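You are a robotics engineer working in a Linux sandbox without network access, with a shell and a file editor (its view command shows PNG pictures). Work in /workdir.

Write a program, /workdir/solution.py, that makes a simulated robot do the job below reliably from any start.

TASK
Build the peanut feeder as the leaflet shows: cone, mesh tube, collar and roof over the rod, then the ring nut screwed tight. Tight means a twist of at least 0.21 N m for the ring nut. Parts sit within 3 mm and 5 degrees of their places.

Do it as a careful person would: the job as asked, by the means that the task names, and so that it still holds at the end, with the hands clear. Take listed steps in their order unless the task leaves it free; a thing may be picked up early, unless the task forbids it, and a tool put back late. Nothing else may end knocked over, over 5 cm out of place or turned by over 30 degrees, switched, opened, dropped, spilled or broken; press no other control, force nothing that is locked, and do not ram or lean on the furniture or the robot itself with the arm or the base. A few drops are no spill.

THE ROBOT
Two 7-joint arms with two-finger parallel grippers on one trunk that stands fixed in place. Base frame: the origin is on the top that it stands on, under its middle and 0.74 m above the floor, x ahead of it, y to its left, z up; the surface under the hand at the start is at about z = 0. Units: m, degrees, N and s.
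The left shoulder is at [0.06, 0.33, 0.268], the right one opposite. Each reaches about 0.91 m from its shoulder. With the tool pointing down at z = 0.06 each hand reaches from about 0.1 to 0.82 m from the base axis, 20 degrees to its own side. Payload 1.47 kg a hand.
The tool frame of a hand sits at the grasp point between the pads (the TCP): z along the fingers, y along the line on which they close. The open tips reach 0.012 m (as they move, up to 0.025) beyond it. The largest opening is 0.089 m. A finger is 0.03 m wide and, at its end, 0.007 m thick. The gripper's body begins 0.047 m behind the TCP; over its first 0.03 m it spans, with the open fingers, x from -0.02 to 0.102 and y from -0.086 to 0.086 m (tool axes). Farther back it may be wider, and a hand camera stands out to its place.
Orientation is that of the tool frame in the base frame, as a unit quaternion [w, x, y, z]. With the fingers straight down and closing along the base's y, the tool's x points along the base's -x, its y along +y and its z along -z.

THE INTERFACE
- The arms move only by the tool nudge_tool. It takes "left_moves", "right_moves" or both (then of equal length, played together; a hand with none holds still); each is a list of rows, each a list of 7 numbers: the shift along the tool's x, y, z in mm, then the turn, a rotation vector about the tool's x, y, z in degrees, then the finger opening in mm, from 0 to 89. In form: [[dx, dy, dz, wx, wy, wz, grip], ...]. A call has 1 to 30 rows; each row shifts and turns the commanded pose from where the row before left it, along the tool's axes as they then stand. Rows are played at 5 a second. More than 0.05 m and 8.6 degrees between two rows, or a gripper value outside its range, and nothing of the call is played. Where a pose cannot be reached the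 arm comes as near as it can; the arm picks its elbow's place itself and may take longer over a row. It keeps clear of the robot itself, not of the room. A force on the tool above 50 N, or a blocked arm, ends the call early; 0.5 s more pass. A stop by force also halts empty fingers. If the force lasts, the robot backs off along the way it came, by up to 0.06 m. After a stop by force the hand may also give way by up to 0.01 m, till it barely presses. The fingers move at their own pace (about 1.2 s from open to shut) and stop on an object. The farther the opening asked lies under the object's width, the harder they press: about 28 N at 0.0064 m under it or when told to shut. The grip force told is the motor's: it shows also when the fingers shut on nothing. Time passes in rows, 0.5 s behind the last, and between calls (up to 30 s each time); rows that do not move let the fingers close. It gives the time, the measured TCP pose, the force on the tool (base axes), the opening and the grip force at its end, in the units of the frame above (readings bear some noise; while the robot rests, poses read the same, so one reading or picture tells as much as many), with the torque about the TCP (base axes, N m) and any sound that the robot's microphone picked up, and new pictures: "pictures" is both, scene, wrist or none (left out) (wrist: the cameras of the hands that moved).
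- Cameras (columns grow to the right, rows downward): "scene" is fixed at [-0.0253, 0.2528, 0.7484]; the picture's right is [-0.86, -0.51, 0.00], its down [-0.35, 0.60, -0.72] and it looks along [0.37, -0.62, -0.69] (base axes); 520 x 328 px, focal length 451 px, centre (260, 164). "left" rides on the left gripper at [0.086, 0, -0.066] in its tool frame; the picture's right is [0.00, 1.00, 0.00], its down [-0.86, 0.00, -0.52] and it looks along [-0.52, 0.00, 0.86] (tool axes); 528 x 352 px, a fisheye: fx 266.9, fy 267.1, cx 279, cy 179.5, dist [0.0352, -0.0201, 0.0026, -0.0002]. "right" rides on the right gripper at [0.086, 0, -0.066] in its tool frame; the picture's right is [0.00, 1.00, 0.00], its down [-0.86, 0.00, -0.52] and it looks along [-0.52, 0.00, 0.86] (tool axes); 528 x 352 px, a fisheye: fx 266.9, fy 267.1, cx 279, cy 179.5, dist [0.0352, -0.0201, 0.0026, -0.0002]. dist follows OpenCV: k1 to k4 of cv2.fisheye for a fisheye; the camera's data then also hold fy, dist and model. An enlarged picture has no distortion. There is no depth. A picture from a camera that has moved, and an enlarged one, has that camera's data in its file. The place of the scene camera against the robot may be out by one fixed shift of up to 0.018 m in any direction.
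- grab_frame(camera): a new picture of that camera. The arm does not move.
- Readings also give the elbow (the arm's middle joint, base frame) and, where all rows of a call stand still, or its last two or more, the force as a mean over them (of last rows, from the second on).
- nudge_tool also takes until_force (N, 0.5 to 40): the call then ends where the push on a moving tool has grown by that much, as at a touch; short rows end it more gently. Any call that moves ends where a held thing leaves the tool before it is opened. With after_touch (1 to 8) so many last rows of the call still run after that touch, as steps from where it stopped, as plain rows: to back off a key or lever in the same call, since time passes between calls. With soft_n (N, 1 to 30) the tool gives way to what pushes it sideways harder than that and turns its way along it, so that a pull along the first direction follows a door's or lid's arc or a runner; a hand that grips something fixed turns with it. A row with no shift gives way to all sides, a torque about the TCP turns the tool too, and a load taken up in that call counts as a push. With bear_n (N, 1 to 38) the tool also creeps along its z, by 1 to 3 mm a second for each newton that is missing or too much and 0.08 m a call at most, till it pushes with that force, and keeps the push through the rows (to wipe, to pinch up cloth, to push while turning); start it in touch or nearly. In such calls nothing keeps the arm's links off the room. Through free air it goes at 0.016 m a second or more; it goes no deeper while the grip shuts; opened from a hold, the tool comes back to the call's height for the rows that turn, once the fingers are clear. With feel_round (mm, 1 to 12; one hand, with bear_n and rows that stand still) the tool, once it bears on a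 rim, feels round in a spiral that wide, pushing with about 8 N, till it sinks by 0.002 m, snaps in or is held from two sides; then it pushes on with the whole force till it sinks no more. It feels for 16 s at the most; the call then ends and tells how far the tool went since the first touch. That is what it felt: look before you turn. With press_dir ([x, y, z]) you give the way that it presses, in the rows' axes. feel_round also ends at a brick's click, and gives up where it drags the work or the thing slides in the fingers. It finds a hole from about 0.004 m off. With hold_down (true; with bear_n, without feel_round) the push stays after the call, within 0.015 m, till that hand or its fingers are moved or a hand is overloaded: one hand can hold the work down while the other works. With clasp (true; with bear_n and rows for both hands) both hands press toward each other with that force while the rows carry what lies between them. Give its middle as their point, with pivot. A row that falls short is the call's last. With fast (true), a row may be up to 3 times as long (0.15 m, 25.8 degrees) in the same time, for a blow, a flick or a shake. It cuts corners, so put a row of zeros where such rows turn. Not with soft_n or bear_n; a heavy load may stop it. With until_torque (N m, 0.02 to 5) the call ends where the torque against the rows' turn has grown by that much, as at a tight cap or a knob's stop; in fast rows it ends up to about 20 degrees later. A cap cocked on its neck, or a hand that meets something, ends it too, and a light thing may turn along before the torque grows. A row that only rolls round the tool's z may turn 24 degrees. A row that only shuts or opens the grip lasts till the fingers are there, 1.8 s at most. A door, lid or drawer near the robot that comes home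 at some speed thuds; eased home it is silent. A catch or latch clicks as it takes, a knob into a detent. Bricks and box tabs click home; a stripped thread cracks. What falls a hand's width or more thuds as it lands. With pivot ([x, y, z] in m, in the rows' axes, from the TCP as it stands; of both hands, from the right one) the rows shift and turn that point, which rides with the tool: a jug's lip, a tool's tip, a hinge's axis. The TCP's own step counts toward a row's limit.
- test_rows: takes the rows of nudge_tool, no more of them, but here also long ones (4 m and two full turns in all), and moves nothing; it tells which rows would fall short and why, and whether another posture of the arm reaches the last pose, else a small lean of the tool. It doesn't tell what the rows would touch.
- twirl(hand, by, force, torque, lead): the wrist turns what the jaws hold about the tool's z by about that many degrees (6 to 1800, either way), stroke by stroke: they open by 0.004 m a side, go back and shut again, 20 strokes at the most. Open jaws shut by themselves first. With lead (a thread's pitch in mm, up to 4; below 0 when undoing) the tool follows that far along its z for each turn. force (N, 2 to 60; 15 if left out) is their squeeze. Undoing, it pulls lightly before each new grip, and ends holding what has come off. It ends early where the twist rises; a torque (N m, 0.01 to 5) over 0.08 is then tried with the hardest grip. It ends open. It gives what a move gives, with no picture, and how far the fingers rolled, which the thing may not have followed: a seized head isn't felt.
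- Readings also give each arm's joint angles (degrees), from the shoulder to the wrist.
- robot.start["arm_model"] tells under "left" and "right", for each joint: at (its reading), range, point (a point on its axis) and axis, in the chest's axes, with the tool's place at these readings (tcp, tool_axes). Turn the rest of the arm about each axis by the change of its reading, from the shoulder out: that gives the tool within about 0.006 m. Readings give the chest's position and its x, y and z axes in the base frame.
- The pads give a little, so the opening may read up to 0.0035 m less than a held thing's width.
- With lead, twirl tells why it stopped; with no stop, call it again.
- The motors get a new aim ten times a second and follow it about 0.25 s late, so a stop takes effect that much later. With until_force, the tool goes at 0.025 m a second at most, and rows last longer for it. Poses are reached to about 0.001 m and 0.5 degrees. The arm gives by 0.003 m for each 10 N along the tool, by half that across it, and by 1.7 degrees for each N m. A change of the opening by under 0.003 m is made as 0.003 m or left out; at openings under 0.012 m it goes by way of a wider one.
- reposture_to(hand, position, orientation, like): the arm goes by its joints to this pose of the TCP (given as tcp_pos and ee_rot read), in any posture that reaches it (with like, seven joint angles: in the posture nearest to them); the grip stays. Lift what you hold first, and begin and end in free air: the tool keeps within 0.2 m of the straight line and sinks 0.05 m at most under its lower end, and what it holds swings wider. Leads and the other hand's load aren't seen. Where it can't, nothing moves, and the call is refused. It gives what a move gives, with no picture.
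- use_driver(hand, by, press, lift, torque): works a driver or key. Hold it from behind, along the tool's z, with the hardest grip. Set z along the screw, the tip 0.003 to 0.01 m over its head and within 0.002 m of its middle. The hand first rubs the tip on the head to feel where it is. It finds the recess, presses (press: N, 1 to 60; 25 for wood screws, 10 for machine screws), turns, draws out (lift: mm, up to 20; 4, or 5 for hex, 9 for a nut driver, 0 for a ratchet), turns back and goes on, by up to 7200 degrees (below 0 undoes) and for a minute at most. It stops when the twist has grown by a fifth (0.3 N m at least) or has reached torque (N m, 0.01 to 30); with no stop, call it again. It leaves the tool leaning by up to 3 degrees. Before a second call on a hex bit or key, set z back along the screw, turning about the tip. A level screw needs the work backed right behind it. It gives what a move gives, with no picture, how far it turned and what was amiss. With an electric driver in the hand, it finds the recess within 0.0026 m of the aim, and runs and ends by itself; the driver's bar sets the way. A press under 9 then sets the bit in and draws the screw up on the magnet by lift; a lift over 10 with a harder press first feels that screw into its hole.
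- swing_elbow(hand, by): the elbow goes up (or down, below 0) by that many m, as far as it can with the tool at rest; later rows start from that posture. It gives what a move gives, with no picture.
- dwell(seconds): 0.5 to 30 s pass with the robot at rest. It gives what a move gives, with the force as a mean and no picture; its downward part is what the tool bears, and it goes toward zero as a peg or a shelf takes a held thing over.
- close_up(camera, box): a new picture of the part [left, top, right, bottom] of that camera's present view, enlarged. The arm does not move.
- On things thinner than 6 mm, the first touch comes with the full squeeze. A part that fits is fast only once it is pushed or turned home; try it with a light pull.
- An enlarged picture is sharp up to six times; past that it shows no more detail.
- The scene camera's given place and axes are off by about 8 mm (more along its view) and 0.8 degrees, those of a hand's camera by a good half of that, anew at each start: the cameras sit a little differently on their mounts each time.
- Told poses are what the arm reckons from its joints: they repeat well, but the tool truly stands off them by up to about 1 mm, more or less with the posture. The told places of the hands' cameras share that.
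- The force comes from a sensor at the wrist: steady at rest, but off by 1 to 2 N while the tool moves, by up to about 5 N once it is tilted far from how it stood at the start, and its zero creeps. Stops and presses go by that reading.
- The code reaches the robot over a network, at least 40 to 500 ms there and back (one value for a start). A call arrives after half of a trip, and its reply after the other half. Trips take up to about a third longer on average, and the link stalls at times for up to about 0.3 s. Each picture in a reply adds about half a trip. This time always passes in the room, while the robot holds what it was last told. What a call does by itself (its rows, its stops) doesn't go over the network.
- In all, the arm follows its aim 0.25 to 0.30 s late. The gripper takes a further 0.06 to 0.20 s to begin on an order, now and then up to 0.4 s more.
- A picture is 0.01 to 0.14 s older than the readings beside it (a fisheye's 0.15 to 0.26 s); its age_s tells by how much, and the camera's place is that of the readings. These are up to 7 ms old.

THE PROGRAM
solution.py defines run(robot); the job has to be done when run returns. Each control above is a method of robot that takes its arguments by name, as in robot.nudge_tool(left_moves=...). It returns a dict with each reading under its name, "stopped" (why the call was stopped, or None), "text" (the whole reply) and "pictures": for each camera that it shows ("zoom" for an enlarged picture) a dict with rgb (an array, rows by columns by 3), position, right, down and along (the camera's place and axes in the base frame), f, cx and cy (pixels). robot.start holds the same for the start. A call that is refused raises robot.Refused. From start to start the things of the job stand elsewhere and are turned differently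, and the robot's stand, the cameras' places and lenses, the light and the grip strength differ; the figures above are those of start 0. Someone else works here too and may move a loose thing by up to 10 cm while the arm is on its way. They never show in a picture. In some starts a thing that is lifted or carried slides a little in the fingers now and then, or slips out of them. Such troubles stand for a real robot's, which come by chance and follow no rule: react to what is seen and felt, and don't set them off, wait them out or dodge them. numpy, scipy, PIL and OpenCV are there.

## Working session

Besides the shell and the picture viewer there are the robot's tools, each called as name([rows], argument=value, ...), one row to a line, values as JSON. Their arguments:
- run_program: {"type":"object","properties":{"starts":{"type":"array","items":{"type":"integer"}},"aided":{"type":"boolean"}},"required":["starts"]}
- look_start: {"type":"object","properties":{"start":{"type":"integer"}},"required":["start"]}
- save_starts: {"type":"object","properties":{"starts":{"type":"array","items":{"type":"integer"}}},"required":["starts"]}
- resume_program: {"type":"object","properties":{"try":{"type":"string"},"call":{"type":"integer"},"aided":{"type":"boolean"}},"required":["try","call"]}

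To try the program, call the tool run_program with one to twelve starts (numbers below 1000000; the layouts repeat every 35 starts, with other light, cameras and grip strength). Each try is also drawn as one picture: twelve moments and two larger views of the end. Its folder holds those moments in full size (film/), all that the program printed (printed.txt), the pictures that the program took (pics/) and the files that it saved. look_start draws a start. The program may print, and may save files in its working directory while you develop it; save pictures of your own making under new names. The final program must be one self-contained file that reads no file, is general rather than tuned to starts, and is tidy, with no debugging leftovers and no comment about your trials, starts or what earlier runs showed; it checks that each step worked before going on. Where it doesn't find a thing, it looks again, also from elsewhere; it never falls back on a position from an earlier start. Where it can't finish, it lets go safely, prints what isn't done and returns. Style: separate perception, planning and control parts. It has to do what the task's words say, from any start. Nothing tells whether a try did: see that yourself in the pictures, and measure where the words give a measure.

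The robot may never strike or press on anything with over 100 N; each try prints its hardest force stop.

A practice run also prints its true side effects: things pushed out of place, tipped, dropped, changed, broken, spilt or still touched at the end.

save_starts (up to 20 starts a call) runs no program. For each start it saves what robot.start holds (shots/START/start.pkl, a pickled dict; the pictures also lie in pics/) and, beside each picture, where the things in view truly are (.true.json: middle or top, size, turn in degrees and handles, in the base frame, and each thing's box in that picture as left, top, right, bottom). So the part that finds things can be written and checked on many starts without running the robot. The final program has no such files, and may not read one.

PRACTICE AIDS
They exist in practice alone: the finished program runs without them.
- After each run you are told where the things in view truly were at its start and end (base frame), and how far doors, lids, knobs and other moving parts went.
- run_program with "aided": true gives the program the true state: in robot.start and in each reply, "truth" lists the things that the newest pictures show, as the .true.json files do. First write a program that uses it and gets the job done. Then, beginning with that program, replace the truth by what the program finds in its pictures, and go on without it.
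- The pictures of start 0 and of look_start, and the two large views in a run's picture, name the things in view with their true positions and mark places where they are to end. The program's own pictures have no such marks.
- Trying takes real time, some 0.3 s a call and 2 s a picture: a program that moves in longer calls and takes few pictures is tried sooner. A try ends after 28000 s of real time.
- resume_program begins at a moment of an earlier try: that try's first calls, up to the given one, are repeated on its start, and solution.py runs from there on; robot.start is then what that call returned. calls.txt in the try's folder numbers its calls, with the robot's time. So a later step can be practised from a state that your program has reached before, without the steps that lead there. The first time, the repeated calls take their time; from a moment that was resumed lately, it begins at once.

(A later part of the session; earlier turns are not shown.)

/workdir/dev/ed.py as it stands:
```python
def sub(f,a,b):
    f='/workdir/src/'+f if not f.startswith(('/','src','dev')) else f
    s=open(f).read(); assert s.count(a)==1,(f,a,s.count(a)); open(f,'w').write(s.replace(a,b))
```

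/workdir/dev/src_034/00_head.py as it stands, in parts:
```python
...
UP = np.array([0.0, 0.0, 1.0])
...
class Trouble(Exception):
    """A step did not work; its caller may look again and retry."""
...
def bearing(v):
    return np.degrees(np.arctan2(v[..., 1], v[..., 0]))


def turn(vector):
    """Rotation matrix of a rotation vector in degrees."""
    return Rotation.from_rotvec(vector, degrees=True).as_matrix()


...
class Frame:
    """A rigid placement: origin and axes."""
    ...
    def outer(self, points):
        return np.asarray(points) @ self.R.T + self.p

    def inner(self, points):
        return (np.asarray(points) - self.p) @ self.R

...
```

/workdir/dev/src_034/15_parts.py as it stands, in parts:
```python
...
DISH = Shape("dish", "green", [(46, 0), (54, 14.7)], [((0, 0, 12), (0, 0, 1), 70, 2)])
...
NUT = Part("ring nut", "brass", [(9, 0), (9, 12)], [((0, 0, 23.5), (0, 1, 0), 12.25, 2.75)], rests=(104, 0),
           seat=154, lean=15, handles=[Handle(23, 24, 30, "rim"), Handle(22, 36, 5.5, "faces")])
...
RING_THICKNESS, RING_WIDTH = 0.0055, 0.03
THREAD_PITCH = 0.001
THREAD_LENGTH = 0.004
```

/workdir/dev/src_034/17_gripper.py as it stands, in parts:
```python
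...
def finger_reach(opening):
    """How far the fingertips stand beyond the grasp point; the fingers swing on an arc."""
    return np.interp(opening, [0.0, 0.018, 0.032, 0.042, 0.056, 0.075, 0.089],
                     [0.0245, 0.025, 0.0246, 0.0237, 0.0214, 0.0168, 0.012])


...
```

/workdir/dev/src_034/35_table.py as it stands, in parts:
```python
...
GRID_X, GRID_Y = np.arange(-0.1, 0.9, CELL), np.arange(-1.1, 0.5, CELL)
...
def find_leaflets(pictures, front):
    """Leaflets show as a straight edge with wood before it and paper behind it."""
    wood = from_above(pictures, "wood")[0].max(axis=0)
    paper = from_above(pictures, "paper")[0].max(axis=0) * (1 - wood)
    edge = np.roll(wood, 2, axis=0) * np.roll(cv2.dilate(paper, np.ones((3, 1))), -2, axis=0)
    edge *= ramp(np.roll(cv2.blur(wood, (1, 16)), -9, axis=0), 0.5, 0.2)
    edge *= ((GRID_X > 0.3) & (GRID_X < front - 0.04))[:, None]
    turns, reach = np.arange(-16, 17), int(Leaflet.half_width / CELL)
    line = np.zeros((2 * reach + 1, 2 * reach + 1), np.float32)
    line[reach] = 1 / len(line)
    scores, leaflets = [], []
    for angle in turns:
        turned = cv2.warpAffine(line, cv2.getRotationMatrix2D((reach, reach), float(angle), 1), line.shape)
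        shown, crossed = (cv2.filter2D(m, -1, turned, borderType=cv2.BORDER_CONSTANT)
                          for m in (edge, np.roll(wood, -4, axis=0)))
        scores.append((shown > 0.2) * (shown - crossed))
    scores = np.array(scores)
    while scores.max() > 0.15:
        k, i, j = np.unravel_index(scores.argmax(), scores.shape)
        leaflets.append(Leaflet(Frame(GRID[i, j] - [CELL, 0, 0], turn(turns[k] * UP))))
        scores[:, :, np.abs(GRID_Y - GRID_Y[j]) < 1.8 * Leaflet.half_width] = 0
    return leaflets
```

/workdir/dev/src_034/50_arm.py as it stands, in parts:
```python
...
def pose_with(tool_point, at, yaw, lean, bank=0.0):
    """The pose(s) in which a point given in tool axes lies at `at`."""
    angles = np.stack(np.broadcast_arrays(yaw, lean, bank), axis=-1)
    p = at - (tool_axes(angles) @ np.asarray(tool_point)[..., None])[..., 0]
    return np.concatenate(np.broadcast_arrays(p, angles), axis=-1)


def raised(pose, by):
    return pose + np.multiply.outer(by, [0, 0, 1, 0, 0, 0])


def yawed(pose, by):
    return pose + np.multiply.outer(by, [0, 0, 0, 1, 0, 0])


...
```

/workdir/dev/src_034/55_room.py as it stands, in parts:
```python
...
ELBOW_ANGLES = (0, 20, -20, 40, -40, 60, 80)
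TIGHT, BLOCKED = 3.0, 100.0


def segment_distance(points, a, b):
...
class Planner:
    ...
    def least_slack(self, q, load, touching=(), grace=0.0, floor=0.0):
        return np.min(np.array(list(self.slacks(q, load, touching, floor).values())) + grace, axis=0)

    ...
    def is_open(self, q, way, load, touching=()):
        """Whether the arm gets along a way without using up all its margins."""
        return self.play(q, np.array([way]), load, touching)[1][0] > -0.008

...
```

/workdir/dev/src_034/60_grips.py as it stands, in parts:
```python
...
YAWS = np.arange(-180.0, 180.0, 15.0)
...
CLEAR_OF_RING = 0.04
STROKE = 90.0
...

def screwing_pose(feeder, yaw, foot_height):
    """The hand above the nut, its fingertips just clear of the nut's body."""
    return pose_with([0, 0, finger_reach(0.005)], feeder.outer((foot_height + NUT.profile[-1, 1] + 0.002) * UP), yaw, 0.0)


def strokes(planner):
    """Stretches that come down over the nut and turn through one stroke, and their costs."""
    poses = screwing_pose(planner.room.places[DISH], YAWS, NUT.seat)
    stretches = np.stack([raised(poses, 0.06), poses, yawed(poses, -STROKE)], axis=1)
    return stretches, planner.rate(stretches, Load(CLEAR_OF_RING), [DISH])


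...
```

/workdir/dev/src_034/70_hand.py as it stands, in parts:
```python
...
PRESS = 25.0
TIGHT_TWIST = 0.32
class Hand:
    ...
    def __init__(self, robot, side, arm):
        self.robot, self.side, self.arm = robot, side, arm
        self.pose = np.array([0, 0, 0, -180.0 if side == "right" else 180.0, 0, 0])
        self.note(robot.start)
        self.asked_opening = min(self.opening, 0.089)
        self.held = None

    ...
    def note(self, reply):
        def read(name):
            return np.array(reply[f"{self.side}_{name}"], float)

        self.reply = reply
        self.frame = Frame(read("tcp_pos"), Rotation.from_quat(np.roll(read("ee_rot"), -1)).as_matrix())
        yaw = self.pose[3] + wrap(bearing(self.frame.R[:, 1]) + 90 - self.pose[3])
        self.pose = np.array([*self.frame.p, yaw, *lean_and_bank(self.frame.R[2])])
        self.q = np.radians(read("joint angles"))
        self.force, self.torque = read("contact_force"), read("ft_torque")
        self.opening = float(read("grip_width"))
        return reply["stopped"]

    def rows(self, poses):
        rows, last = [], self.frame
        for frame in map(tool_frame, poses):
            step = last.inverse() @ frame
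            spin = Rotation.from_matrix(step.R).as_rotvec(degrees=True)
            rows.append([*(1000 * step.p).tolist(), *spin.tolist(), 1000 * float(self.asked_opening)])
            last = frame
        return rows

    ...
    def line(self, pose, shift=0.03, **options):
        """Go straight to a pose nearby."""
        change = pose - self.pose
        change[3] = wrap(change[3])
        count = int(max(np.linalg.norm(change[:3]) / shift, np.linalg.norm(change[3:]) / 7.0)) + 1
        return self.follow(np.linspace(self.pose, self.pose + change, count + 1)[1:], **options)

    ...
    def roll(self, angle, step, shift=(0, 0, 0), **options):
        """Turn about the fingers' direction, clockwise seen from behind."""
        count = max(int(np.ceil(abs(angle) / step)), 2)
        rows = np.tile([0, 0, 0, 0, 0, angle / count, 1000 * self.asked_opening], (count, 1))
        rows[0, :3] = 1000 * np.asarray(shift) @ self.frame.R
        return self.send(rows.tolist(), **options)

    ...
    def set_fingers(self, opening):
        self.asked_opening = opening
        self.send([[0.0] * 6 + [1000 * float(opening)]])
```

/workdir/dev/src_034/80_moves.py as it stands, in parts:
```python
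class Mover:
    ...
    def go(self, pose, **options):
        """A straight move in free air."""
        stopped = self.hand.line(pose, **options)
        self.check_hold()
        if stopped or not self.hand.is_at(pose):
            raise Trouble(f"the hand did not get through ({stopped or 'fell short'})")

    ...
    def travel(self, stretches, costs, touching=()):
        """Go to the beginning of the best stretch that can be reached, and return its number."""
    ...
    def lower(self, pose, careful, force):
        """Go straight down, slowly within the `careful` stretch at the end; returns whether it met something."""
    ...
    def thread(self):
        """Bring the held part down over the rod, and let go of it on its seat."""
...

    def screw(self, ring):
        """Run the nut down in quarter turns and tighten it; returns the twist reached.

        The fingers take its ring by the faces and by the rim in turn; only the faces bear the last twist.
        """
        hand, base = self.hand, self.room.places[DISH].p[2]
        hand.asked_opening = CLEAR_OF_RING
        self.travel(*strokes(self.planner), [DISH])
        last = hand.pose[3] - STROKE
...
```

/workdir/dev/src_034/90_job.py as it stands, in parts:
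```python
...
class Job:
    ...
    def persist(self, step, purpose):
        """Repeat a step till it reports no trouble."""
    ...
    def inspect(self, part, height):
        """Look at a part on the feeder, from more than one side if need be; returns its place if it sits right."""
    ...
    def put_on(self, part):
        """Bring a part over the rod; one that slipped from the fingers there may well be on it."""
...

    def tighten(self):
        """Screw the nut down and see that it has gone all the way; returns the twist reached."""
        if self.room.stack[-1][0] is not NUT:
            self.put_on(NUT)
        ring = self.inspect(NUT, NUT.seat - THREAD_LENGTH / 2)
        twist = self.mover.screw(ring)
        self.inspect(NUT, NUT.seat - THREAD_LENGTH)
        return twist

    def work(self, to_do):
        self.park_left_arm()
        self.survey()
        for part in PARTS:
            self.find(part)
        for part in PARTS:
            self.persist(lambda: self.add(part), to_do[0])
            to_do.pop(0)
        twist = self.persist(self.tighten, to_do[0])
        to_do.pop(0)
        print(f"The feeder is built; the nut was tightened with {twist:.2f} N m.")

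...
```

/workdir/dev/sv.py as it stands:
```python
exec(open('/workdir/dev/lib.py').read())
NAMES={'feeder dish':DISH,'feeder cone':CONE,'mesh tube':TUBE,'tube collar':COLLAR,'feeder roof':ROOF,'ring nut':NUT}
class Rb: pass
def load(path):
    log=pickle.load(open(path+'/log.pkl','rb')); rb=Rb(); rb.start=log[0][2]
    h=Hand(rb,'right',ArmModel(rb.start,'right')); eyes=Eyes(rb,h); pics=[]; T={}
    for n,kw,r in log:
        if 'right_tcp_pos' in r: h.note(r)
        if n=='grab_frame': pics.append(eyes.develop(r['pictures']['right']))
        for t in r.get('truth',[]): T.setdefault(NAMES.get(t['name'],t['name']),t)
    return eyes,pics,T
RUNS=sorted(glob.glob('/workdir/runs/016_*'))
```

```bash
cd /workdir && grep -n "screw\|tighten" runs/034_start29/dbg.txt | cut -c1-200 | tail -75
```

```text
285:[229]    nudge roll<screw<tighten 8 {'bear_n': 5} t 511.7 p [434.2, -100.5, 190.4] F [2.5, 0.7, 3.6] Tz 0.02 w 30.0  
286:[230]    nudge set_fingers<screw<tighten 1  t 513.6 p [434.3, -100.5, 190.3] F [0.2, -0.2, 0.0] Tz -0.01 w 39.6  
287:[231]    nudge roll<screw<tighten 4  t 515.3 p [433.0, -101.1, 186.7] F [0.6, -0.2, 0.1] Tz -0.01 w 39.6  
288:[232]    nudge go<screw<tighten 1 {'until_force': 8} t 516.5 p [432.1, -101.2, 190.3] F [0.4, 0.0, -0.1] Tz 0.0 w 39.6  
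289:[233]    nudge set_fingers<screw<tighten 1  t 518.4 p [432.5, -101.6, 190.6] F [0.6, -0.6, -0.1] Tz -0.01 w 5.6  
290:[234]    nudge roll<screw<tighten 8 {'bear_n': 5, 'until_torque': 0.08} t 520.9 p [433.7, -100.4, 190.7] F [2.2, 0.6, 3.7] Tz 0.02 w 5.6  
291:[235]    nudge set_fingers<screw<tighten 1  t 523.1 p [433.9, -100.3, 190.7] F [0.4, -0.4, 0.0] Tz 0.0 w 40.0  
292:[236]    nudge roll<screw<tighten 4  t 524.8 p [432.3, -101.6, 186.7] F [0.1, -0.4, 0.1] Tz -0.02 w 40.0  
293:[237]    nudge go<screw<tighten 1 {'until_force': 8} t 525.9 p [432.5, -101.7, 190.6] F [0.3, -0.3, 0.0] Tz -0.02 w 40.0  
294:[238]    nudge set_fingers<screw<tighten 1  t 527.6 p [432.6, -101.9, 190.7] F [0.4, -1.4, 0.3] Tz -0.02 w 30.0  
295:[239]    nudge roll<screw<tighten 8 {'bear_n': 5} t 530.1 p [434.0, -100.2, 190.2] F [1.3, 0.0, 4.5] Tz 0.03 w 30.0  
296:[240]    nudge set_fingers<screw<tighten 1  t 532.1 p [434.0, -100.2, 190.2] F [0.4, -0.1, 0.2] Tz -0.01 w 39.6  
297:[241]    nudge roll<screw<tighten 4  t 533.8 p [432.9, -101.9, 187.7] F [0.1, -0.2, 0.1] Tz -0.01 w 39.6  
298:[242]    nudge go<screw<tighten 1 {'until_force': 8} t 534.9 p [432.6, -101.1, 189.7] F [0.3, -0.5, -0.2] Tz -0.02 w 39.6  
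299:[243]    nudge set_fingers<screw<tighten 1  t 536.8 p [432.3, -101.9, 189.6] F [0.4, -1.5, 0.1] Tz -0.02 w 5.6  
300:[244]    nudge roll<screw<tighten 8 {'bear_n': 5, 'until_torque': 0.08} t 540.7 p [433.7, -100.3, 189.3] F [2.3, 1.0, 3.6] Tz 0.03 w 5.6  
301:[245]    nudge set_fingers<screw<tighten 1  t 542.8 p [433.9, -100.3, 189.2] F [0.3, -0.2, 0.1] Tz 0.0 w 40.0  
302:[246]    nudge roll<screw<tighten 4  t 544.5 p [432.2, -101.1, 185.3] F [0.3, -0.2, 0.1] Tz -0.01 w 40.0  
303:[247]    nudge go<screw<tighten 1 {'until_force': 8} t 545.7 p [433.0, -102.1, 190.0] F [0.0, -0.1, -0.3] Tz -0.02 w 40.0  
304:[248]    nudge set_fingers<screw<tighten 1  t 547.4 p [433.1, -102.0, 190.0] F [0.1, -0.5, 0.0] Tz -0.02 w 30.0  
305:[249]    nudge roll<screw<tighten 8 {'bear_n': 5} t 549.9 p [434.3, -101.0, 189.7] F [0.2, 0.5, 6.3] Tz 0.02 w 30.0  
306:[250]    nudge set_fingers<screw<tighten 1  t 551.6 p [434.3, -101.0, 189.6] F [0.4, -0.2, 0.2] Tz -0.01 w 39.6  
307:[251]    nudge roll<screw<tighten 4  t 553.4 p [433.1, -102.3, 186.2] F [0.0, -0.2, 0.0] Tz -0.01 w 39.6  
308:[252]    nudge go<screw<tighten 1 {'until_force': 8} t 554.5 p [432.4, -101.0, 189.1] F [0.2, 0.0, 0.1] Tz -0.01 w 39.6  
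309:[253]    nudge set_fingers<screw<tighten 1  t 556.5 p [432.6, -101.4, 188.9] F [0.2, -1.5, 0.2] Tz -0.02 w 5.6  
310:[254]    nudge roll<screw<tighten 8 {'bear_n': 5, 'until_torque': 0.08} t 559.9 p [434.0, -99.6, 188.6] F [-0.4, 0.1, 6.1] Tz 0.01 w 5.6  
311:[255]    nudge set_fingers<screw<tighten 1  t 562.0 p [434.0, -99.5, 188.5] F [0.3, -0.2, 0.1] Tz -0.01 w 40.0  
312:[256]    nudge roll<screw<tighten 4  t 563.8 p [432.6, -101.2, 184.8] F [0.3, -0.4, 0.1] Tz -0.02 w 40.0  
313:[257]    nudge go<screw<tighten 1 {'until_force': 8} t 565.0 p [432.5, -101.5, 189.7] F [0.2, -0.2, 0.0] Tz -0.01 w 40.0  
314:[258]    nudge set_fingers<screw<tighten 1  t 566.7 p [432.4, -101.3, 189.6] F [0.2, 0.9, 0.1] Tz -0.01 w 30.0  
315:[259]    nudge roll<screw<tighten 8 {'bear_n': 5} t 569.2 p [433.9, -100.4, 189.5] F [2.0, 1.8, 4.0] Tz 0.03 w 30.0  
316:[260]    nudge set_fingers<screw<tighten 1  t 571.1 p [434.0, -100.4, 189.4] F [0.3, 0.3, -0.3] Tz 0.0 w 39.6  
317:[261]    nudge roll<screw<tighten 4  t 573.0 p [432.6, -101.4, 186.1] F [0.2, 0.0, 0.2] Tz -0.01 w 39.6  
318:[262]    nudge go<screw<tighten 1 {'until_force': 8} t 574.3 p [433.1, -102.4, 189.3] F [0.6, -0.2, 0.4] Tz -0.01 w 39.6  
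319:[263]    nudge set_fingers<screw<tighten 1  t 576.2 p [433.0, -101.7, 188.7] F [0.1, -0.5, 0.0] Tz -0.01 w 5.6  
320:[264]    nudge roll<screw<tighten 8 {'bear_n': 5, 'until_torque': 0.08} t 579.1 p [433.5, -100.8, 188.9] F [2.0, 0.8, 4.1] Tz 0.01 w 5.6  
321:[265]    nudge set_fingers<screw<tighten 1  t 581.3 p [433.7, -100.7, 188.8] F [0.5, -0.2, -0.1] Tz -0.01 w 40.0  
322:[266]    nudge roll<screw<tighten 4  t 583.0 p [432.6, -102.0, 184.7] F [0.4, -0.1, -0.3] Tz -0.02 w 40.0  
323:[267]    nudge go<screw<tighten 1 {'until_force': 8} t 584.2 p [432.5, -102.1, 189.2] F [0.2, 0.2, 0.0] Tz -0.02 w 40.0  
324:[268]    nudge set_fingers<screw<tighten 1  t 585.7 p [432.4, -101.8, 189.1] F [0.2, -1.0, 0.1] Tz -0.01 w 30.0  
325:[269]    nudge roll<screw<tighten 8 {'bear_n': 5} t 588.2 p [434.0, -100.0, 188.7] F [1.8, 0.8, 4.0] Tz 0.02 w 30.0  
326:[270]    nudge set_fingers<screw<tighten 1  t 590.1 p [434.0, -100.0, 188.6] F [0.4, -0.2, -0.1] Tz -0.01 w 39.6  
327:[271]    nudge roll<screw<tighten 4  t 591.9 p [432.5, -101.3, 185.7] F [0.3, -0.2, 0.3] Tz -0.01 w 39.6  
328:[272]    nudge go<screw<tighten 1 {'until_force': 8} t 593.0 p [432.8, -102.3, 188.9] F [0.2, -0.1, -0.2] Tz -0.01 w 39.6  
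329:[273]    nudge set_fingers<screw<tighten 1  t 594.9 p [432.7, -102.1, 188.7] F [0.1, 0.2, 0.0] Tz -0.01 w 5.6  
330:[274]    nudge roll<screw<tighten 8 {'bear_n': 5, 'until_torque': 0.08} t 597.9 p [434.4, -101.1, 188.6] F [1.9, 1.6, 5.3] Tz 0.03 w 5.6  
331:[275]    nudge set_fingers<screw<tighten 1  t 600.0 p [434.6, -101.1, 188.5] F [0.2, 0.1, 0.2] Tz -0.01 w 40.0  
332:[276]    nudge roll<screw<tighten 4  t 601.7 p [433.1, -101.3, 184.9] F [0.1, 0.1, 0.1] Tz -0.02 w 40.0  
333:[277]    nudge go<screw<tighten 1 {'until_force': 8} t 602.8 p [432.3, -102.0, 188.0] F [0.3, 0.2, 0.0] Tz -0.01 w 40.0  
334:[278]    nudge set_fingers<screw<tighten 1  t 604.7 p [432.3, -102.5, 188.2] F [0.1, -0.9, 0.0] Tz 0.0 w 30.0  
335:[279]    nudge roll<screw<tighten 8 {'bear_n': 5} t 607.2 p [434.3, -101.6, 187.9] F [2.3, 0.6, 3.3] Tz 0.03 w 30.0  
336:[280]    nudge set_fingers<screw<tighten 1  t 608.5 p [432.3, -101.7, 185.0] F [0.4, -0.2, -0.1] Tz -0.01 w 39.6  
337:[281]    nudge roll<screw<tighten 4  t 610.3 p [432.2, -102.3, 184.9] F [0.4, 0.0, -0.1] Tz -0.01 w 39.6  
338:[282]    nudge go<screw<tighten 1 {'until_force': 8} t 611.4 p [432.9, -101.0, 187.8] F [0.4, -0.1, -0.1] Tz -0.01 w 39.6  
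339:[283]    nudge set_fingers<screw<tighten 1  t 613.4 p [433.0, -101.5, 187.6] F [0.2, -1.8, -0.1] Tz 0.0 w 5.6  
340:[284]    nudge roll<screw<tighten 8 {'bear_n': 5, 'until_torque': 0.08} t 615.0 p [433.3, -100.2, 187.1] F [-0.4, -0.4, 0.2] Tz -0.06 w 5.6 stopped in row 4 (right hand): the torque grew by the am
341:[285]    nudge roll<bear<tighten 2 {'bear_n': np.float64(5.0)} t 616.4 p [433.6, -100.1, 187.1] F [-3.2, -2.0, 7.6] Tz -0.02 w 5.6  
342:[286]    nudge roll<bear<tighten 2 {'bear_n': np.float64(10.0)} t 617.7 p [433.5, -100.2, 187.1] F [-2.0, -2.0, 8.6] Tz 0.0 w 5.6  
343:[287]    nudge roll<bear<tighten 2 {'bear_n': np.float64(15.0)} t 619.0 p [433.5, -100.2, 187.0] F [-2.8, -1.5, 14.6] Tz -0.04 w 5.6  
344:[288]    nudge roll<bear<tighten 2 {'bear_n': np.float64(20.0)} t 620.3 p [433.5, -100.2, 187.0] F [-3.0, -2.2, 19.6] Tz 0.01 w 5.6  
345:[289]    nudge roll<bear<tighten 2 {'bear_n': np.float64(25.0)} t 621.7 p [433.5, -100.2, 187.0] F [-3.3, -1.2, 23.8] Tz -0.04 w 5.6  
346:[290]    nudge roll<bear<tighten 2 {'bear_n': 25.0} t 623.0 p [433.3, -100.2, 187.0] F [1.4, -0.1, 23.7] Tz 0.12 w 5.6  
347:[291]    nudge roll<bear<tighten 2 {'bear_n': 25.0} t 624.3 p [433.4, -100.1, 186.9] F [-2.0, -1.2, 26.7] Tz 0.13 w 5.6  
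348:[292]    nudge roll<bear<tighten 2 {'bear_n': 25.0} t 625.6 p [433.4, -100.1, 187.0] F [1.2, -0.4, 23.6] Tz 0.15 w 5.6  
349:[293]    nudge roll<bear<tighten 2 {'bear_n': 26.5} t 626.9 p [433.4, -100.0, 186.9] F [-0.3, -1.1, 27.4] Tz 0.19 w 5.6  
350:[294]    nudge roll<bear<tighten 2 {'bear_n': 28.0} t 628.2 p [433.5, -100.0, 186.9] F [-0.2, 0.5, 27.1] Tz 0.21 w 5.6  
351:[295]    nudge roll<bear<tighten 2 {'bear_n': 29.5} t 629.6 p [433.5, -99.9, 186.9] F [-1.2, -1.7, 29.4] Tz 0.22 w 5.6  
352:[296]    nudge roll<bear<tighten 2 {'bear_n': 31.0} t 630.9 p [433.5, -99.9, 186.9] F [0.9, 0.6, 29.8] Tz 0.28 w 5.6  
353:[297]    nudge roll<bear<tighten 2 {'bear_n': 32.5} t 632.2 p [433.6, -99.9, 186.9] F [-0.3, -0.5, 31.9] Tz 0.32 w 5.6  
354:[298]    nudge roll<bear<tighten 2 {'bear_n': 34.0} t 633.5 p [433.6, -99.8, 186.9] F [-1.4, -1.1, 33.7] Tz 0.32 w 5.6  
355:[299]    nudge roll<tighten<screw 2 {'bear_n': np.float64(24.0)} t 635.0 p [433.7, -99.7, 186.9] F [-2.6, -1.7, 26.8] Tz 0.2 w 5.6  
356:[300]    nudge roll<tighten<screw 2 {'bear_n': np.float64(12.5)} t 636.3 p [433.8, -99.7, 187.0] F [-0.6, -1.0, 13.9] Tz 0.19 w 5.6  
357:[301]    nudge roll<tighten<screw 2 {'bear_n': np.float64(1.0)} t 637.6 p [434.2, -99.3, 187.0] F [-0.9, -0.5, 3.5] Tz 0.04 w 5.6  
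358:[302]    nudge set_fingers<screw<tighten 1  t 639.5 p [433.3, -100.5, 185.1] F [0.2, 0.1, 0.3] Tz -0.01 w 40.0  
365:[306] PRINT The feeder is built; the nut was tightened with 0.33 N m.
```

```bash
cd /workdir && for r in runs/03[234]_*; do echo -n "$r: "; grep "fit measure_on_feeder ring nut" $r/dbg.txt | sed 's/.*ring nut \[[^,]*, [^,]*, \([0-9.]*\)\] match \([0-9.]*\) err \(\[[^]]*\]\).*/z \1 m \2 e \3 |/' | tr '\n' ' '; echo; done; cd dev; python3 t_drift.py 034_start22 330 520 2>&1 | cut -c1-170 | awk 'NR%3==0' | head -50
```

```text
runs/032_start1: z 153.4 m 0.78 e [-0.4, 1.6, -1.1] | z 152.6 m 0.80 e [-0.6, 1.2, -1.9] | z 149.7 m 0.78 e [-0.5, 2.4, -0.8] | 
runs/032_start14: z 154.2 m 0.99 e [-0.2, -0.4, -0.3] | z 153.0 m 0.98 e [-0.2, -0.6, -1.5] | z 149.9 m 0.84 e [1.0, -0.5, -0.6] | 
runs/032_start22: 
runs/032_start27: z 154.2 m 0.78 e [1.1, -0.1, -0.3] | z 153.1 m 0.75 e [0.4, -0.3, -1.4] | z 150.0 m 0.72 e [0.8, -0.2, -0.5] | 
runs/032_start29: z 153.8 m 0.07 e [-4.7, 12.3, -0.7] | z 154.0 m 0.04 e [-3.5, 16.0, -0.5] | z 153.7 m 0.10 e [-5.7, 14.4, -0.8] | 
runs/032_start34: z 154.7 m 0.83 e [-0.0, -0.3, 0.2] | z 153.7 m 0.82 e [-0.2, -0.7, -0.8] | z 150.5 m 0.95 e [-0.7, -0.0, 0.0] | 
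runs/033_start29: 
runs/034_start12: 
runs/034_start2: z 154.5 m 0.73 e [0.8, 0.5, 0.0] | z 153.6 m 0.75 e [0.2, -0.1, -0.9] | z 150.4 m 0.78 e [0.1, 1.2, -0.1] | 
runs/034_start22: z 154.1 m 0.86 e [0.2, 1.6, -0.4] | z 152.8 m 0.82 e [0.2, 1.7, -1.7] | z 153.2 m 0.89 e [-0.9, 0.8, -1.3] | z 150.3 m 0.70 e [0.3, 1.6, -0.2] | 
runs/034_start29: z 154.4 m 0.83 e [-0.4, 0.7, -0.1] | z 153.4 m 0.83 e [-0.3, 0.4, -1.1] | z 150.4 m 0.95 e [-0.3, 0.3, -0.1] | 
runs/034_start3: z 154.3 m 0.89 e [1.2, 0.1, -0.2] | z 153.0 m 0.89 e [1.7, 0.2, -1.5] | z 149.8 m 0.68 e [-0.4, -1.6, -0.7] | 
runs/034_start8: z 154.3 m 0.76 e [-0.6, -0.2, -0.2] | z 153.3 m 0.77 e [-0.5, 0.3, -1.2] | z 150.1 m 0.69 e [-0.5, -0.1, -0.4] | 
352 6 bear yaw -120 elbow 79.5 drift -13.2 [-13.6 -88.7  35.  166.3  35.5  99.8 114.1] col 13 up 20 
363 2 bear yaw -127 elbow 56.4 drift -8.8 [  3.  -79.5  26.9 168.1  26.3  89.9 135.6] col 6 up 19 
391 12      yaw -110 elbow 50.8 drift 5.2 [  0.5 -76.8  25.4 168.   24.9  87.3 115.4] col 37 up 53 BLK
406 5 bear yaw -90 elbow 81.9 drift -13.5 [-19.3 -89.3  36.7 165.6  37.5 100.5  79.2] col 64 up 24 
413 4      yaw -1 elbow 51.1 drift 3.8 [  1.3 -76.9  25.7 168.2  25.3  87.6   7.3] col 65 up 45 BLK
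419 1      yaw 0 elbow 49.4 drift -0.2 [  2.9 -76.2  24.9 168.   24.5  87.2   7.7] col 66 up 47 
426 8 bear yaw -90 elbow 80.3 drift -5.4 [-18.4 -88.3  36.8 165.6  37.1  99.9  79.9] col 64 up 25 
431 8 bear yaw -90 elbow 81.1 drift -2.6 [-19.  -89.   36.9 165.9  37.8 100.2  79.4] col 64 up 27 
438 4      yaw -3 elbow 51.9 drift 4.2 [  1.5 -77.1  26.4 168.4  25.1  87.2   9.9] col 66 up 46 BLK
446 8 bear yaw -90 elbow 81.3 drift -4.9 [-19.2 -89.1  37.1 165.9  37.9 100.3  79.1] col 64 up 25 
451 8 bear yaw -90 elbow 82.7 drift -2.7 [-20.  -89.8  37.5 165.8  38.5 100.9  78.4] col 65 up 26 
458 4      yaw -6 elbow 52.7 drift 5.0 [  0.8 -77.2  26.7 168.1  26.   88.   12.4] col 69 up 45 BLK
463 4      yaw -2 elbow 52.9 drift 4.6 [  0.9 -77.7  26.7 168.6  26.2  87.7   8.3] col 65 up 44 BLK
471 8 bear yaw -90 elbow 83.3 drift -2.8 [-20.3 -90.3  37.7 166.   38.8 101.2  78.4] col 64 up 26 
478 4      yaw -6 elbow 52.8 drift 4.7 [  1.  -77.4  26.9 168.5  26.4  87.6  12.4] col 69 up 45 BLK
501 2 bear yaw -98 elbow 83.2 drift -0.9 [-20.3 -90.2  38.1 166.   39.  101.   86.6] col 51 up 27 
507 2      yaw -118 elbow 75.9 drift 0.5 [-23.8 -61.    4.2 116.3  16.  122.3 105.3] col 183 up 176 
```

```bash
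cd /workdir && cat dev/ed.py && PYTHONPATH=dev python3 - <<'EOF'
from ed import sub
import re
sub('35_table.py','(GRID_X > 0.3) &','(GRID_X > 0.37) &')
s=open('src/80_moves.py').read()
i=s.index('    def screw(self, ring):')
s=s[:i]+'''    def meet_ring(self, ring):
        """Come over the nut, square to its ring; returns the pose in which to grip and the yaw at which a stroke ends."""
        self.hand.asked_opening = CLEAR_OF_RING
        self.travel(*strokes(self.planner), [DISH])
        last_yaw = self.hand.pose[3] - STROKE
        pose = screwing_pose(ring.p, last_yaw + (bearing(ring.R[:, 0]) - last_yaw) % STROKE)
        self.go(raised(pose, 0.04))
        return pose, last_yaw

    def take_ring(self, pose):
        """Shut the fingers on the ring; returns whether they have it by the faces rather than by the rim."""
        hand = self.hand
        self.go(pose, shift=0.01, until_force=8)
        hand.tare()
        hand.set_fingers(0)
        by_faces = hand.opening < RING_WIDTH / 2
        if abs(hand.opening - (RING_THICKNESS if by_faces else RING_WIDTH)) > 0.003:
            hand.set_fingers(CLEAR_OF_RING)
            raise Trouble("the fingers missed the nut's ring")
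        return by_faces

    def run_down(self, ring):
        """Turn the nut in quarter turns, by its ring's faces and rim in turn, till it resists."""
        hand, lowest = self.hand, self.room.places[DISH].p[2] + NUT.seat - THREAD_LENGTH
        pose, last_yaw = self.meet_ring(ring)
        for _ in range(int(THREAD_LENGTH / THREAD_PITCH + 2) * 4):
            self.take_ring(pose)
            width, angle = hand.opening, pose[3] - last_yaw
            stopped = hand.roll(angle, 12, bear_n=5, until_torque=0.08)
            resists = stopped or hand.twist > 0.07 or hand.opening < width - 0.001
            hand.set_fingers(CLEAR_OF_RING)
            if resists:
                return
            ring = Frame(ring.p - min(angle / 360 * THREAD_PITCH, ring.p[2] - lowest) * UP, turn(hand.pose[3] * UP))
            pose = screwing_pose(ring.p, hand.pose[3] + STROKE)
            if self.is_open([pose, yawed(pose, -STROKE)], [DISH]):
                hand.roll(-STROKE, 23)
            else:
                pose, last_yaw = self.meet_ring(ring)

    def tighten(self, ring):
        """Tighten the nut by its ring's faces, since the rim slips; returns the twist reached.

        If the faces leave the wrist too little room, the whole feeder is first lifted a little and turned.
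        """
        hand = self.hand
        pose, last_yaw = self.meet_ring(ring)
        by_faces = self.take_ring(pose)
        if not by_faces or pose[3] < last_yaw + 0.6 * STROKE:
            hand.line(raised(hand.pose, 0.004))
            hand.roll(pose[3] - last_yaw - STROKE * by_faces, 12)
            self.lower(raised(hand.pose, -0.004), 0.004, 6)
            hand.set_fingers(CLEAR_OF_RING)
            by_faces = self.take_ring(screwing_pose(ring.p, last_yaw + STROKE))
        twist = self.press_and_turn(last_yaw) if by_faces else 0.0
        hand.set_fingers(CLEAR_OF_RING)
        if twist < TIGHT_TWIST:
            raise Trouble(f"the nut bears only {twist:.2f} N m so far")
        return twist

    def press_and_turn(self, last_yaw):
        """Turn the nut while pressing on it, so that the dish cannot spin along; returns the twist reached.

        The hand gives way sideways, so as not to drag the feeder.
        """
        hand, press, twists, shifts = self.hand, PRESS, [0.0, 0.0], []

        def bear(force, angle=0.0):
            shifts.append(3e-4 * hand.force * [1, 1, 0])
            return hand.roll(angle, 2, shifts[-1], bear_n=force)

        for force in np.linspace(0, press, 6)[1:]:
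            bear(force)
        while min(twists[-2:]) < TIGHT_TWIST and hand.pose[3] > last_yaw + 3 and len(twists) < STROKE / 3:
            stopped = bear(press, 3 if twists[-1] < TIGHT_TWIST else 1)
            if stopped or self.planner.least_slack(hand.q[None], hand.load, [DISH])[0] < LEAST_SLACK:
                break
            twists.append(hand.twist)
            if hand.twist > 0.15:
                press = min(press + 1.5, 36)
        for force in np.linspace(press, 1, 4)[1:]:
            hand.roll(0, 2, -np.sum(shifts, axis=0) / 3, bear_n=force)
        return min(twists[-2:])
'''
open('src/80_moves.py','w').write(s)
sub('55_room.py','TIGHT, BLOCKED = 3.0, 100.0\n','TIGHT, BLOCKED = 3.0, 100.0\nLEAST_SLACK = -0.008\n')
sub('55_room.py','touching)[1][0] > -0.008','touching)[1][0] > LEAST_SLACK')
sub('60_grips.py','''def screwing_pose(feeder, yaw, foot_height):
    """The hand above the nut, its fingertips just clear of the nut's body."""
    return pose_with([0, 0, finger_reach(0.005)], feeder.outer((foot_height + NUT.profile[-1, 1] + 0.002) * UP), yaw, 0.0)''','''def screwing_pose(foot, yaw):
    """The hand above a nut with its foot at this point, the fingertips just clear of the nut's body."""
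    return pose_with([0, 0, finger_reach(0.005)], foot + (NUT.profile[-1, 1] + 0.002) * UP, yaw, 0.0)''')
sub('60_grips.py','screwing_pose(planner.room.places[DISH], YAWS, NUT.seat)','screwing_pose(planner.room.places[DISH].outer(NUT.seat * UP), YAWS)')
sub('70_hand.py','''        self.note(robot.start)
''','''        self.idle_force, self.idle_twist = np.zeros(3), 0.0
        self.note(robot.start)
''')
sub('70_hand.py','''        self.force, self.torque = read("contact_force"), read("ft_torque")
''','''        self.force, self.twist = read("contact_force") - self.idle_force, read("ft_torque")[2] - self.idle_twist
''')
sub('70_hand.py','''    def rows(self, poses):''','''    def tare(self):
        """Take the present force and twist as zero for the readings to come."""
        self.idle_force, self.idle_twist = self.idle_force + self.force, self.idle_twist + self.twist

    def rows(self, poses):''')
sub('70_hand.py','''        self.reply = reply
''','')
s=open('src/90_job.py').read()
i=s.index('    def tighten(self):'); j=s.index('    def work(self')
s=s[:i]+'''    def inspect_nut(self):
        """The nut's place on the rod, and whether it has gone down its thread."""
        halfway = NUT.seat - THREAD_LENGTH / 2
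        ring = self.inspect(NUT, halfway)
        return ring, self.room.places[DISH].inner(ring.p)[2] < halfway

    def screw_on(self):
        """Screw the nut down and tighten it, and see that it has gone all the way; returns the twist reached."""
        if self.room.stack[-1][0] is not NUT:
            self.put_on(NUT)
        ring, _ = self.inspect_nut()
        self.mover.run_down(ring)
        ring, _ = self.inspect_nut()
        twist = self.mover.tighten(ring)
        if not self.inspect_nut()[1]:
            raise Trouble("the nut has jammed above the roof")
        return twist

'''+s[j:]
s=s.replace('self.persist(self.tighten, to_do[0])','self.persist(self.screw_on, to_do[0])')
open('src/90_job.py','w').write(s)
EOF
grep -n "\.reply\|\.torque\|hand.force" src/*.py dev/dbg.py
```

```text
def sub(f,a,b):
    f='/workdir/src/'+f if not f.startswith(('/','src','dev')) else f
    s=open(f).read(); assert s.count(a)==1,(f,a,s.count(a)); open(f,'w').write(s.replace(a,b))
src/80_moves.py:259:            shifts.append(3e-4 * hand.force * [1, 1, 0])
```

```bash
cd /workdir && PYTHONPATH=dev python3 - <<'EOF'
s=open('src/90_job.py').read()
i=s.index('    def inspect_nut(self):'); j=s.index('    def work(self')
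s=s[:i]+'''    def screw_on(self):
        """Screw the nut down and tighten it, and see that it has gone all the way; returns the twist reached."""
        if self.room.stack[-1][0] is not NUT:
            self.put_on(NUT)
        halfway = NUT.seat - THREAD_LENGTH / 2
        self.mover.run_down(self.inspect(NUT, halfway))
        twist = self.mover.tighten(self.inspect(NUT, halfway))
        if self.inspect(NUT, halfway).p[2] - self.room.places[DISH].p[2] > halfway:
            raise Trouble("the nut has jammed above the roof")
        return twist

'''+s[j:]
open('src/90_job.py','w').write(s)
EOF
bash dev/build.sh && python3 -c "import solution" && ls dev/*.py | tr '\n' ' ' && cat dev/sum.py | head -40; grep -h "^\[[0-9]*\] room" runs/0[23]*/dbg.txt | sed 's/.*room//' | awk '{print}' | grep -o "(\[0\.[0-9]*" | sort | uniq -c | sort -k2 | head -8
```

```text
dev/base.py dev/bench.py dev/caps.py dev/carve.py dev/dbg.py dev/dimfit.py dev/dims0.py dev/dims1.py dev/dims2.py dev/dims3.py dev/e1.py dev/e10.py dev/e11.py dev/e12.py dev/e13.py dev/e2.py dev/e3.py dev/e4.py dev/e5.py dev/e6.py dev/e7.py dev/e8.py dev/e9.py dev/ed.py dev/ev.py dev/fake.py dev/kin.py dev/lay.py dev/lib.py dev/log.py dev/low.py dev/mk.py dev/mont.py dev/nut.py dev/nw.py dev/rect.py dev/replay.py dev/slips.py dev/sum.py dev/sv.py dev/t1.py dev/t2.py dev/t3.py dev/t4.py dev/t_arm.py dev/t_b.py dev/t_blk.py dev/t_body.py dev/t_cal.py dev/t_dim.py dev/t_drift.py dev/t_el.py dev/t_grip.py dev/t_held.py dev/t_lay.py dev/t_left.py dev/t_map.py dev/t_mesh.py dev/t_nutstat.py dev/t_plan.py dev/t_res.py dev/t_rt.py dev/t_scr.py dev/t_scrlog.py dev/t_seat.py dev/t_self.py dev/t_self2.py dev/t_self3.py dev/t_show.py dev/t_spot.py dev/t_tube.py dev/t_tum.py dev/t_wall.py dev/t_why.py dev/tab.py dev/vf.py dev/vp.py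 dev/x.py dev/x1.py dev/x2.py dev/x3.py dev/z10.py # sum.py RUNGLOB : one line per run: end state vs. goal and key events
import sys,glob,pickle,re,os,numpy as np
for run in sorted(glob.glob('/workdir/runs/%s*'%sys.argv[1]),key=lambda r:(r.split('_start')[0],int(re.findall(r'start(\d+)',r)[0]))):
    if not os.path.exists(run+'/dbg.txt'): print(run,'no dbg'); continue
    t=open(run+'/dbg.txt').read().split('\n')
    ev=[l for l in t if 'PRINT' in l or 'heard' in l or 'Traceback' in l or ('stopped in' in l and 'as was asked' not in l and 'torque grew' not in l)]
    out=[]
    for l in ev:
        n=l.split(']')[0][1:]
        if 'PRINT' in l: out.append(n+':'+l.split('PRINT ')[1].replace('Trying again to ','').replace('put on the ','').replace('The feeder is built; the nut was tightened with','OK').split(': ',1)[-1][:60])
        elif 'Traceback' in l: out.append(n+':CRASH')
        else: out.append(n+':'+(re.findall(r'heard: [\w ]+',l) or [''])[0]+'/'+(re.findall(r'hand\): ([^;]{0,30})',l) or [''])[0])
    o=[]
    for e in out:
        if not o or o[-1].split(':',1)[1]!=e.split(':',1)[1]: o.append(e)
    print(os.path.basename(run),t[-2].split('] ')[1],'|',' | '.join(o))
      6 ([0.295
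      2 ([0.3
      2 ([0.4
      2 ([0.405
      4 ([0.42
      6 ([0.435
      2 ([0.44
      6 ([0.46
```

```bash
cd /workdir && grep -H "^\[[0-9]*\] room" runs/0[23]*/dbg.txt | grep "(\[0\.\(29\|3\|40\)" | cut -c1-200; cat dev/t_map.py | head -40
```

```text
runs/027_start27/dbg.txt:[17] room -0.848 0.64 [([0.435, 0.16], 1), ([0.405, -0.4], 8)]
runs/032_start27/dbg.txt:[19] room -0.848 0.64 [([0.44, 0.16], 0), ([0.405, -0.4], 8)]
runs/032_start29/dbg.txt:[15] room -0.548 0.75 [([0.535, -0.14], -2), ([0.295, 0.355], 0)]
runs/032_start29/dbg.txt:[21] room -0.548 0.745 [([0.54, -0.145], 0), ([0.295, 0.355], 0)]
runs/033_start29/dbg.txt:[15] room -0.548 0.75 [([0.54, -0.14], -3), ([0.295, 0.355], 0)]
runs/033_start29/dbg.txt:[21] room -0.548 0.745 [([0.54, -0.145], 0), ([0.295, 0.355], 0)]
runs/034_start12/dbg.txt:[13] room -0.548 0.745 [([0.46, -0.165], 2), ([0.3, 0.355], -1)]
runs/034_start12/dbg.txt:[28] room -0.548 0.74 [([0.46, -0.16], 2), ([0.295, 0.355], 0)]
runs/034_start29/dbg.txt:[16] room -0.548 0.75 [([0.535, -0.145], -1), ([0.3, 0.355], -1)]
runs/034_start29/dbg.txt:[22] room -0.543 0.745 [([0.535, -0.145], -3), ([0.295, 0.355], 0)]
exec(open('/workdir/dev/sv.py').read())
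for run in RUNS:
    eyes,pics,T=load(run); fr=front_edge(bare_table(pics)); L=find_leaflets(pics,fr)
    print(run[-2:],round(right_edge(pics),3),round(fr,3),[(l.foot.p[:2].round(3).tolist(),round(bearing(l.foot.R[:,0]))) for l in L],'|',[((np.array(t['centre'])-heading(t['yaw']+90)*.0965)[:2].round(3).tolist(),t['yaw']+90) for k,t in T.items() if isinstance(k,str) and 'leaf' in k])
```

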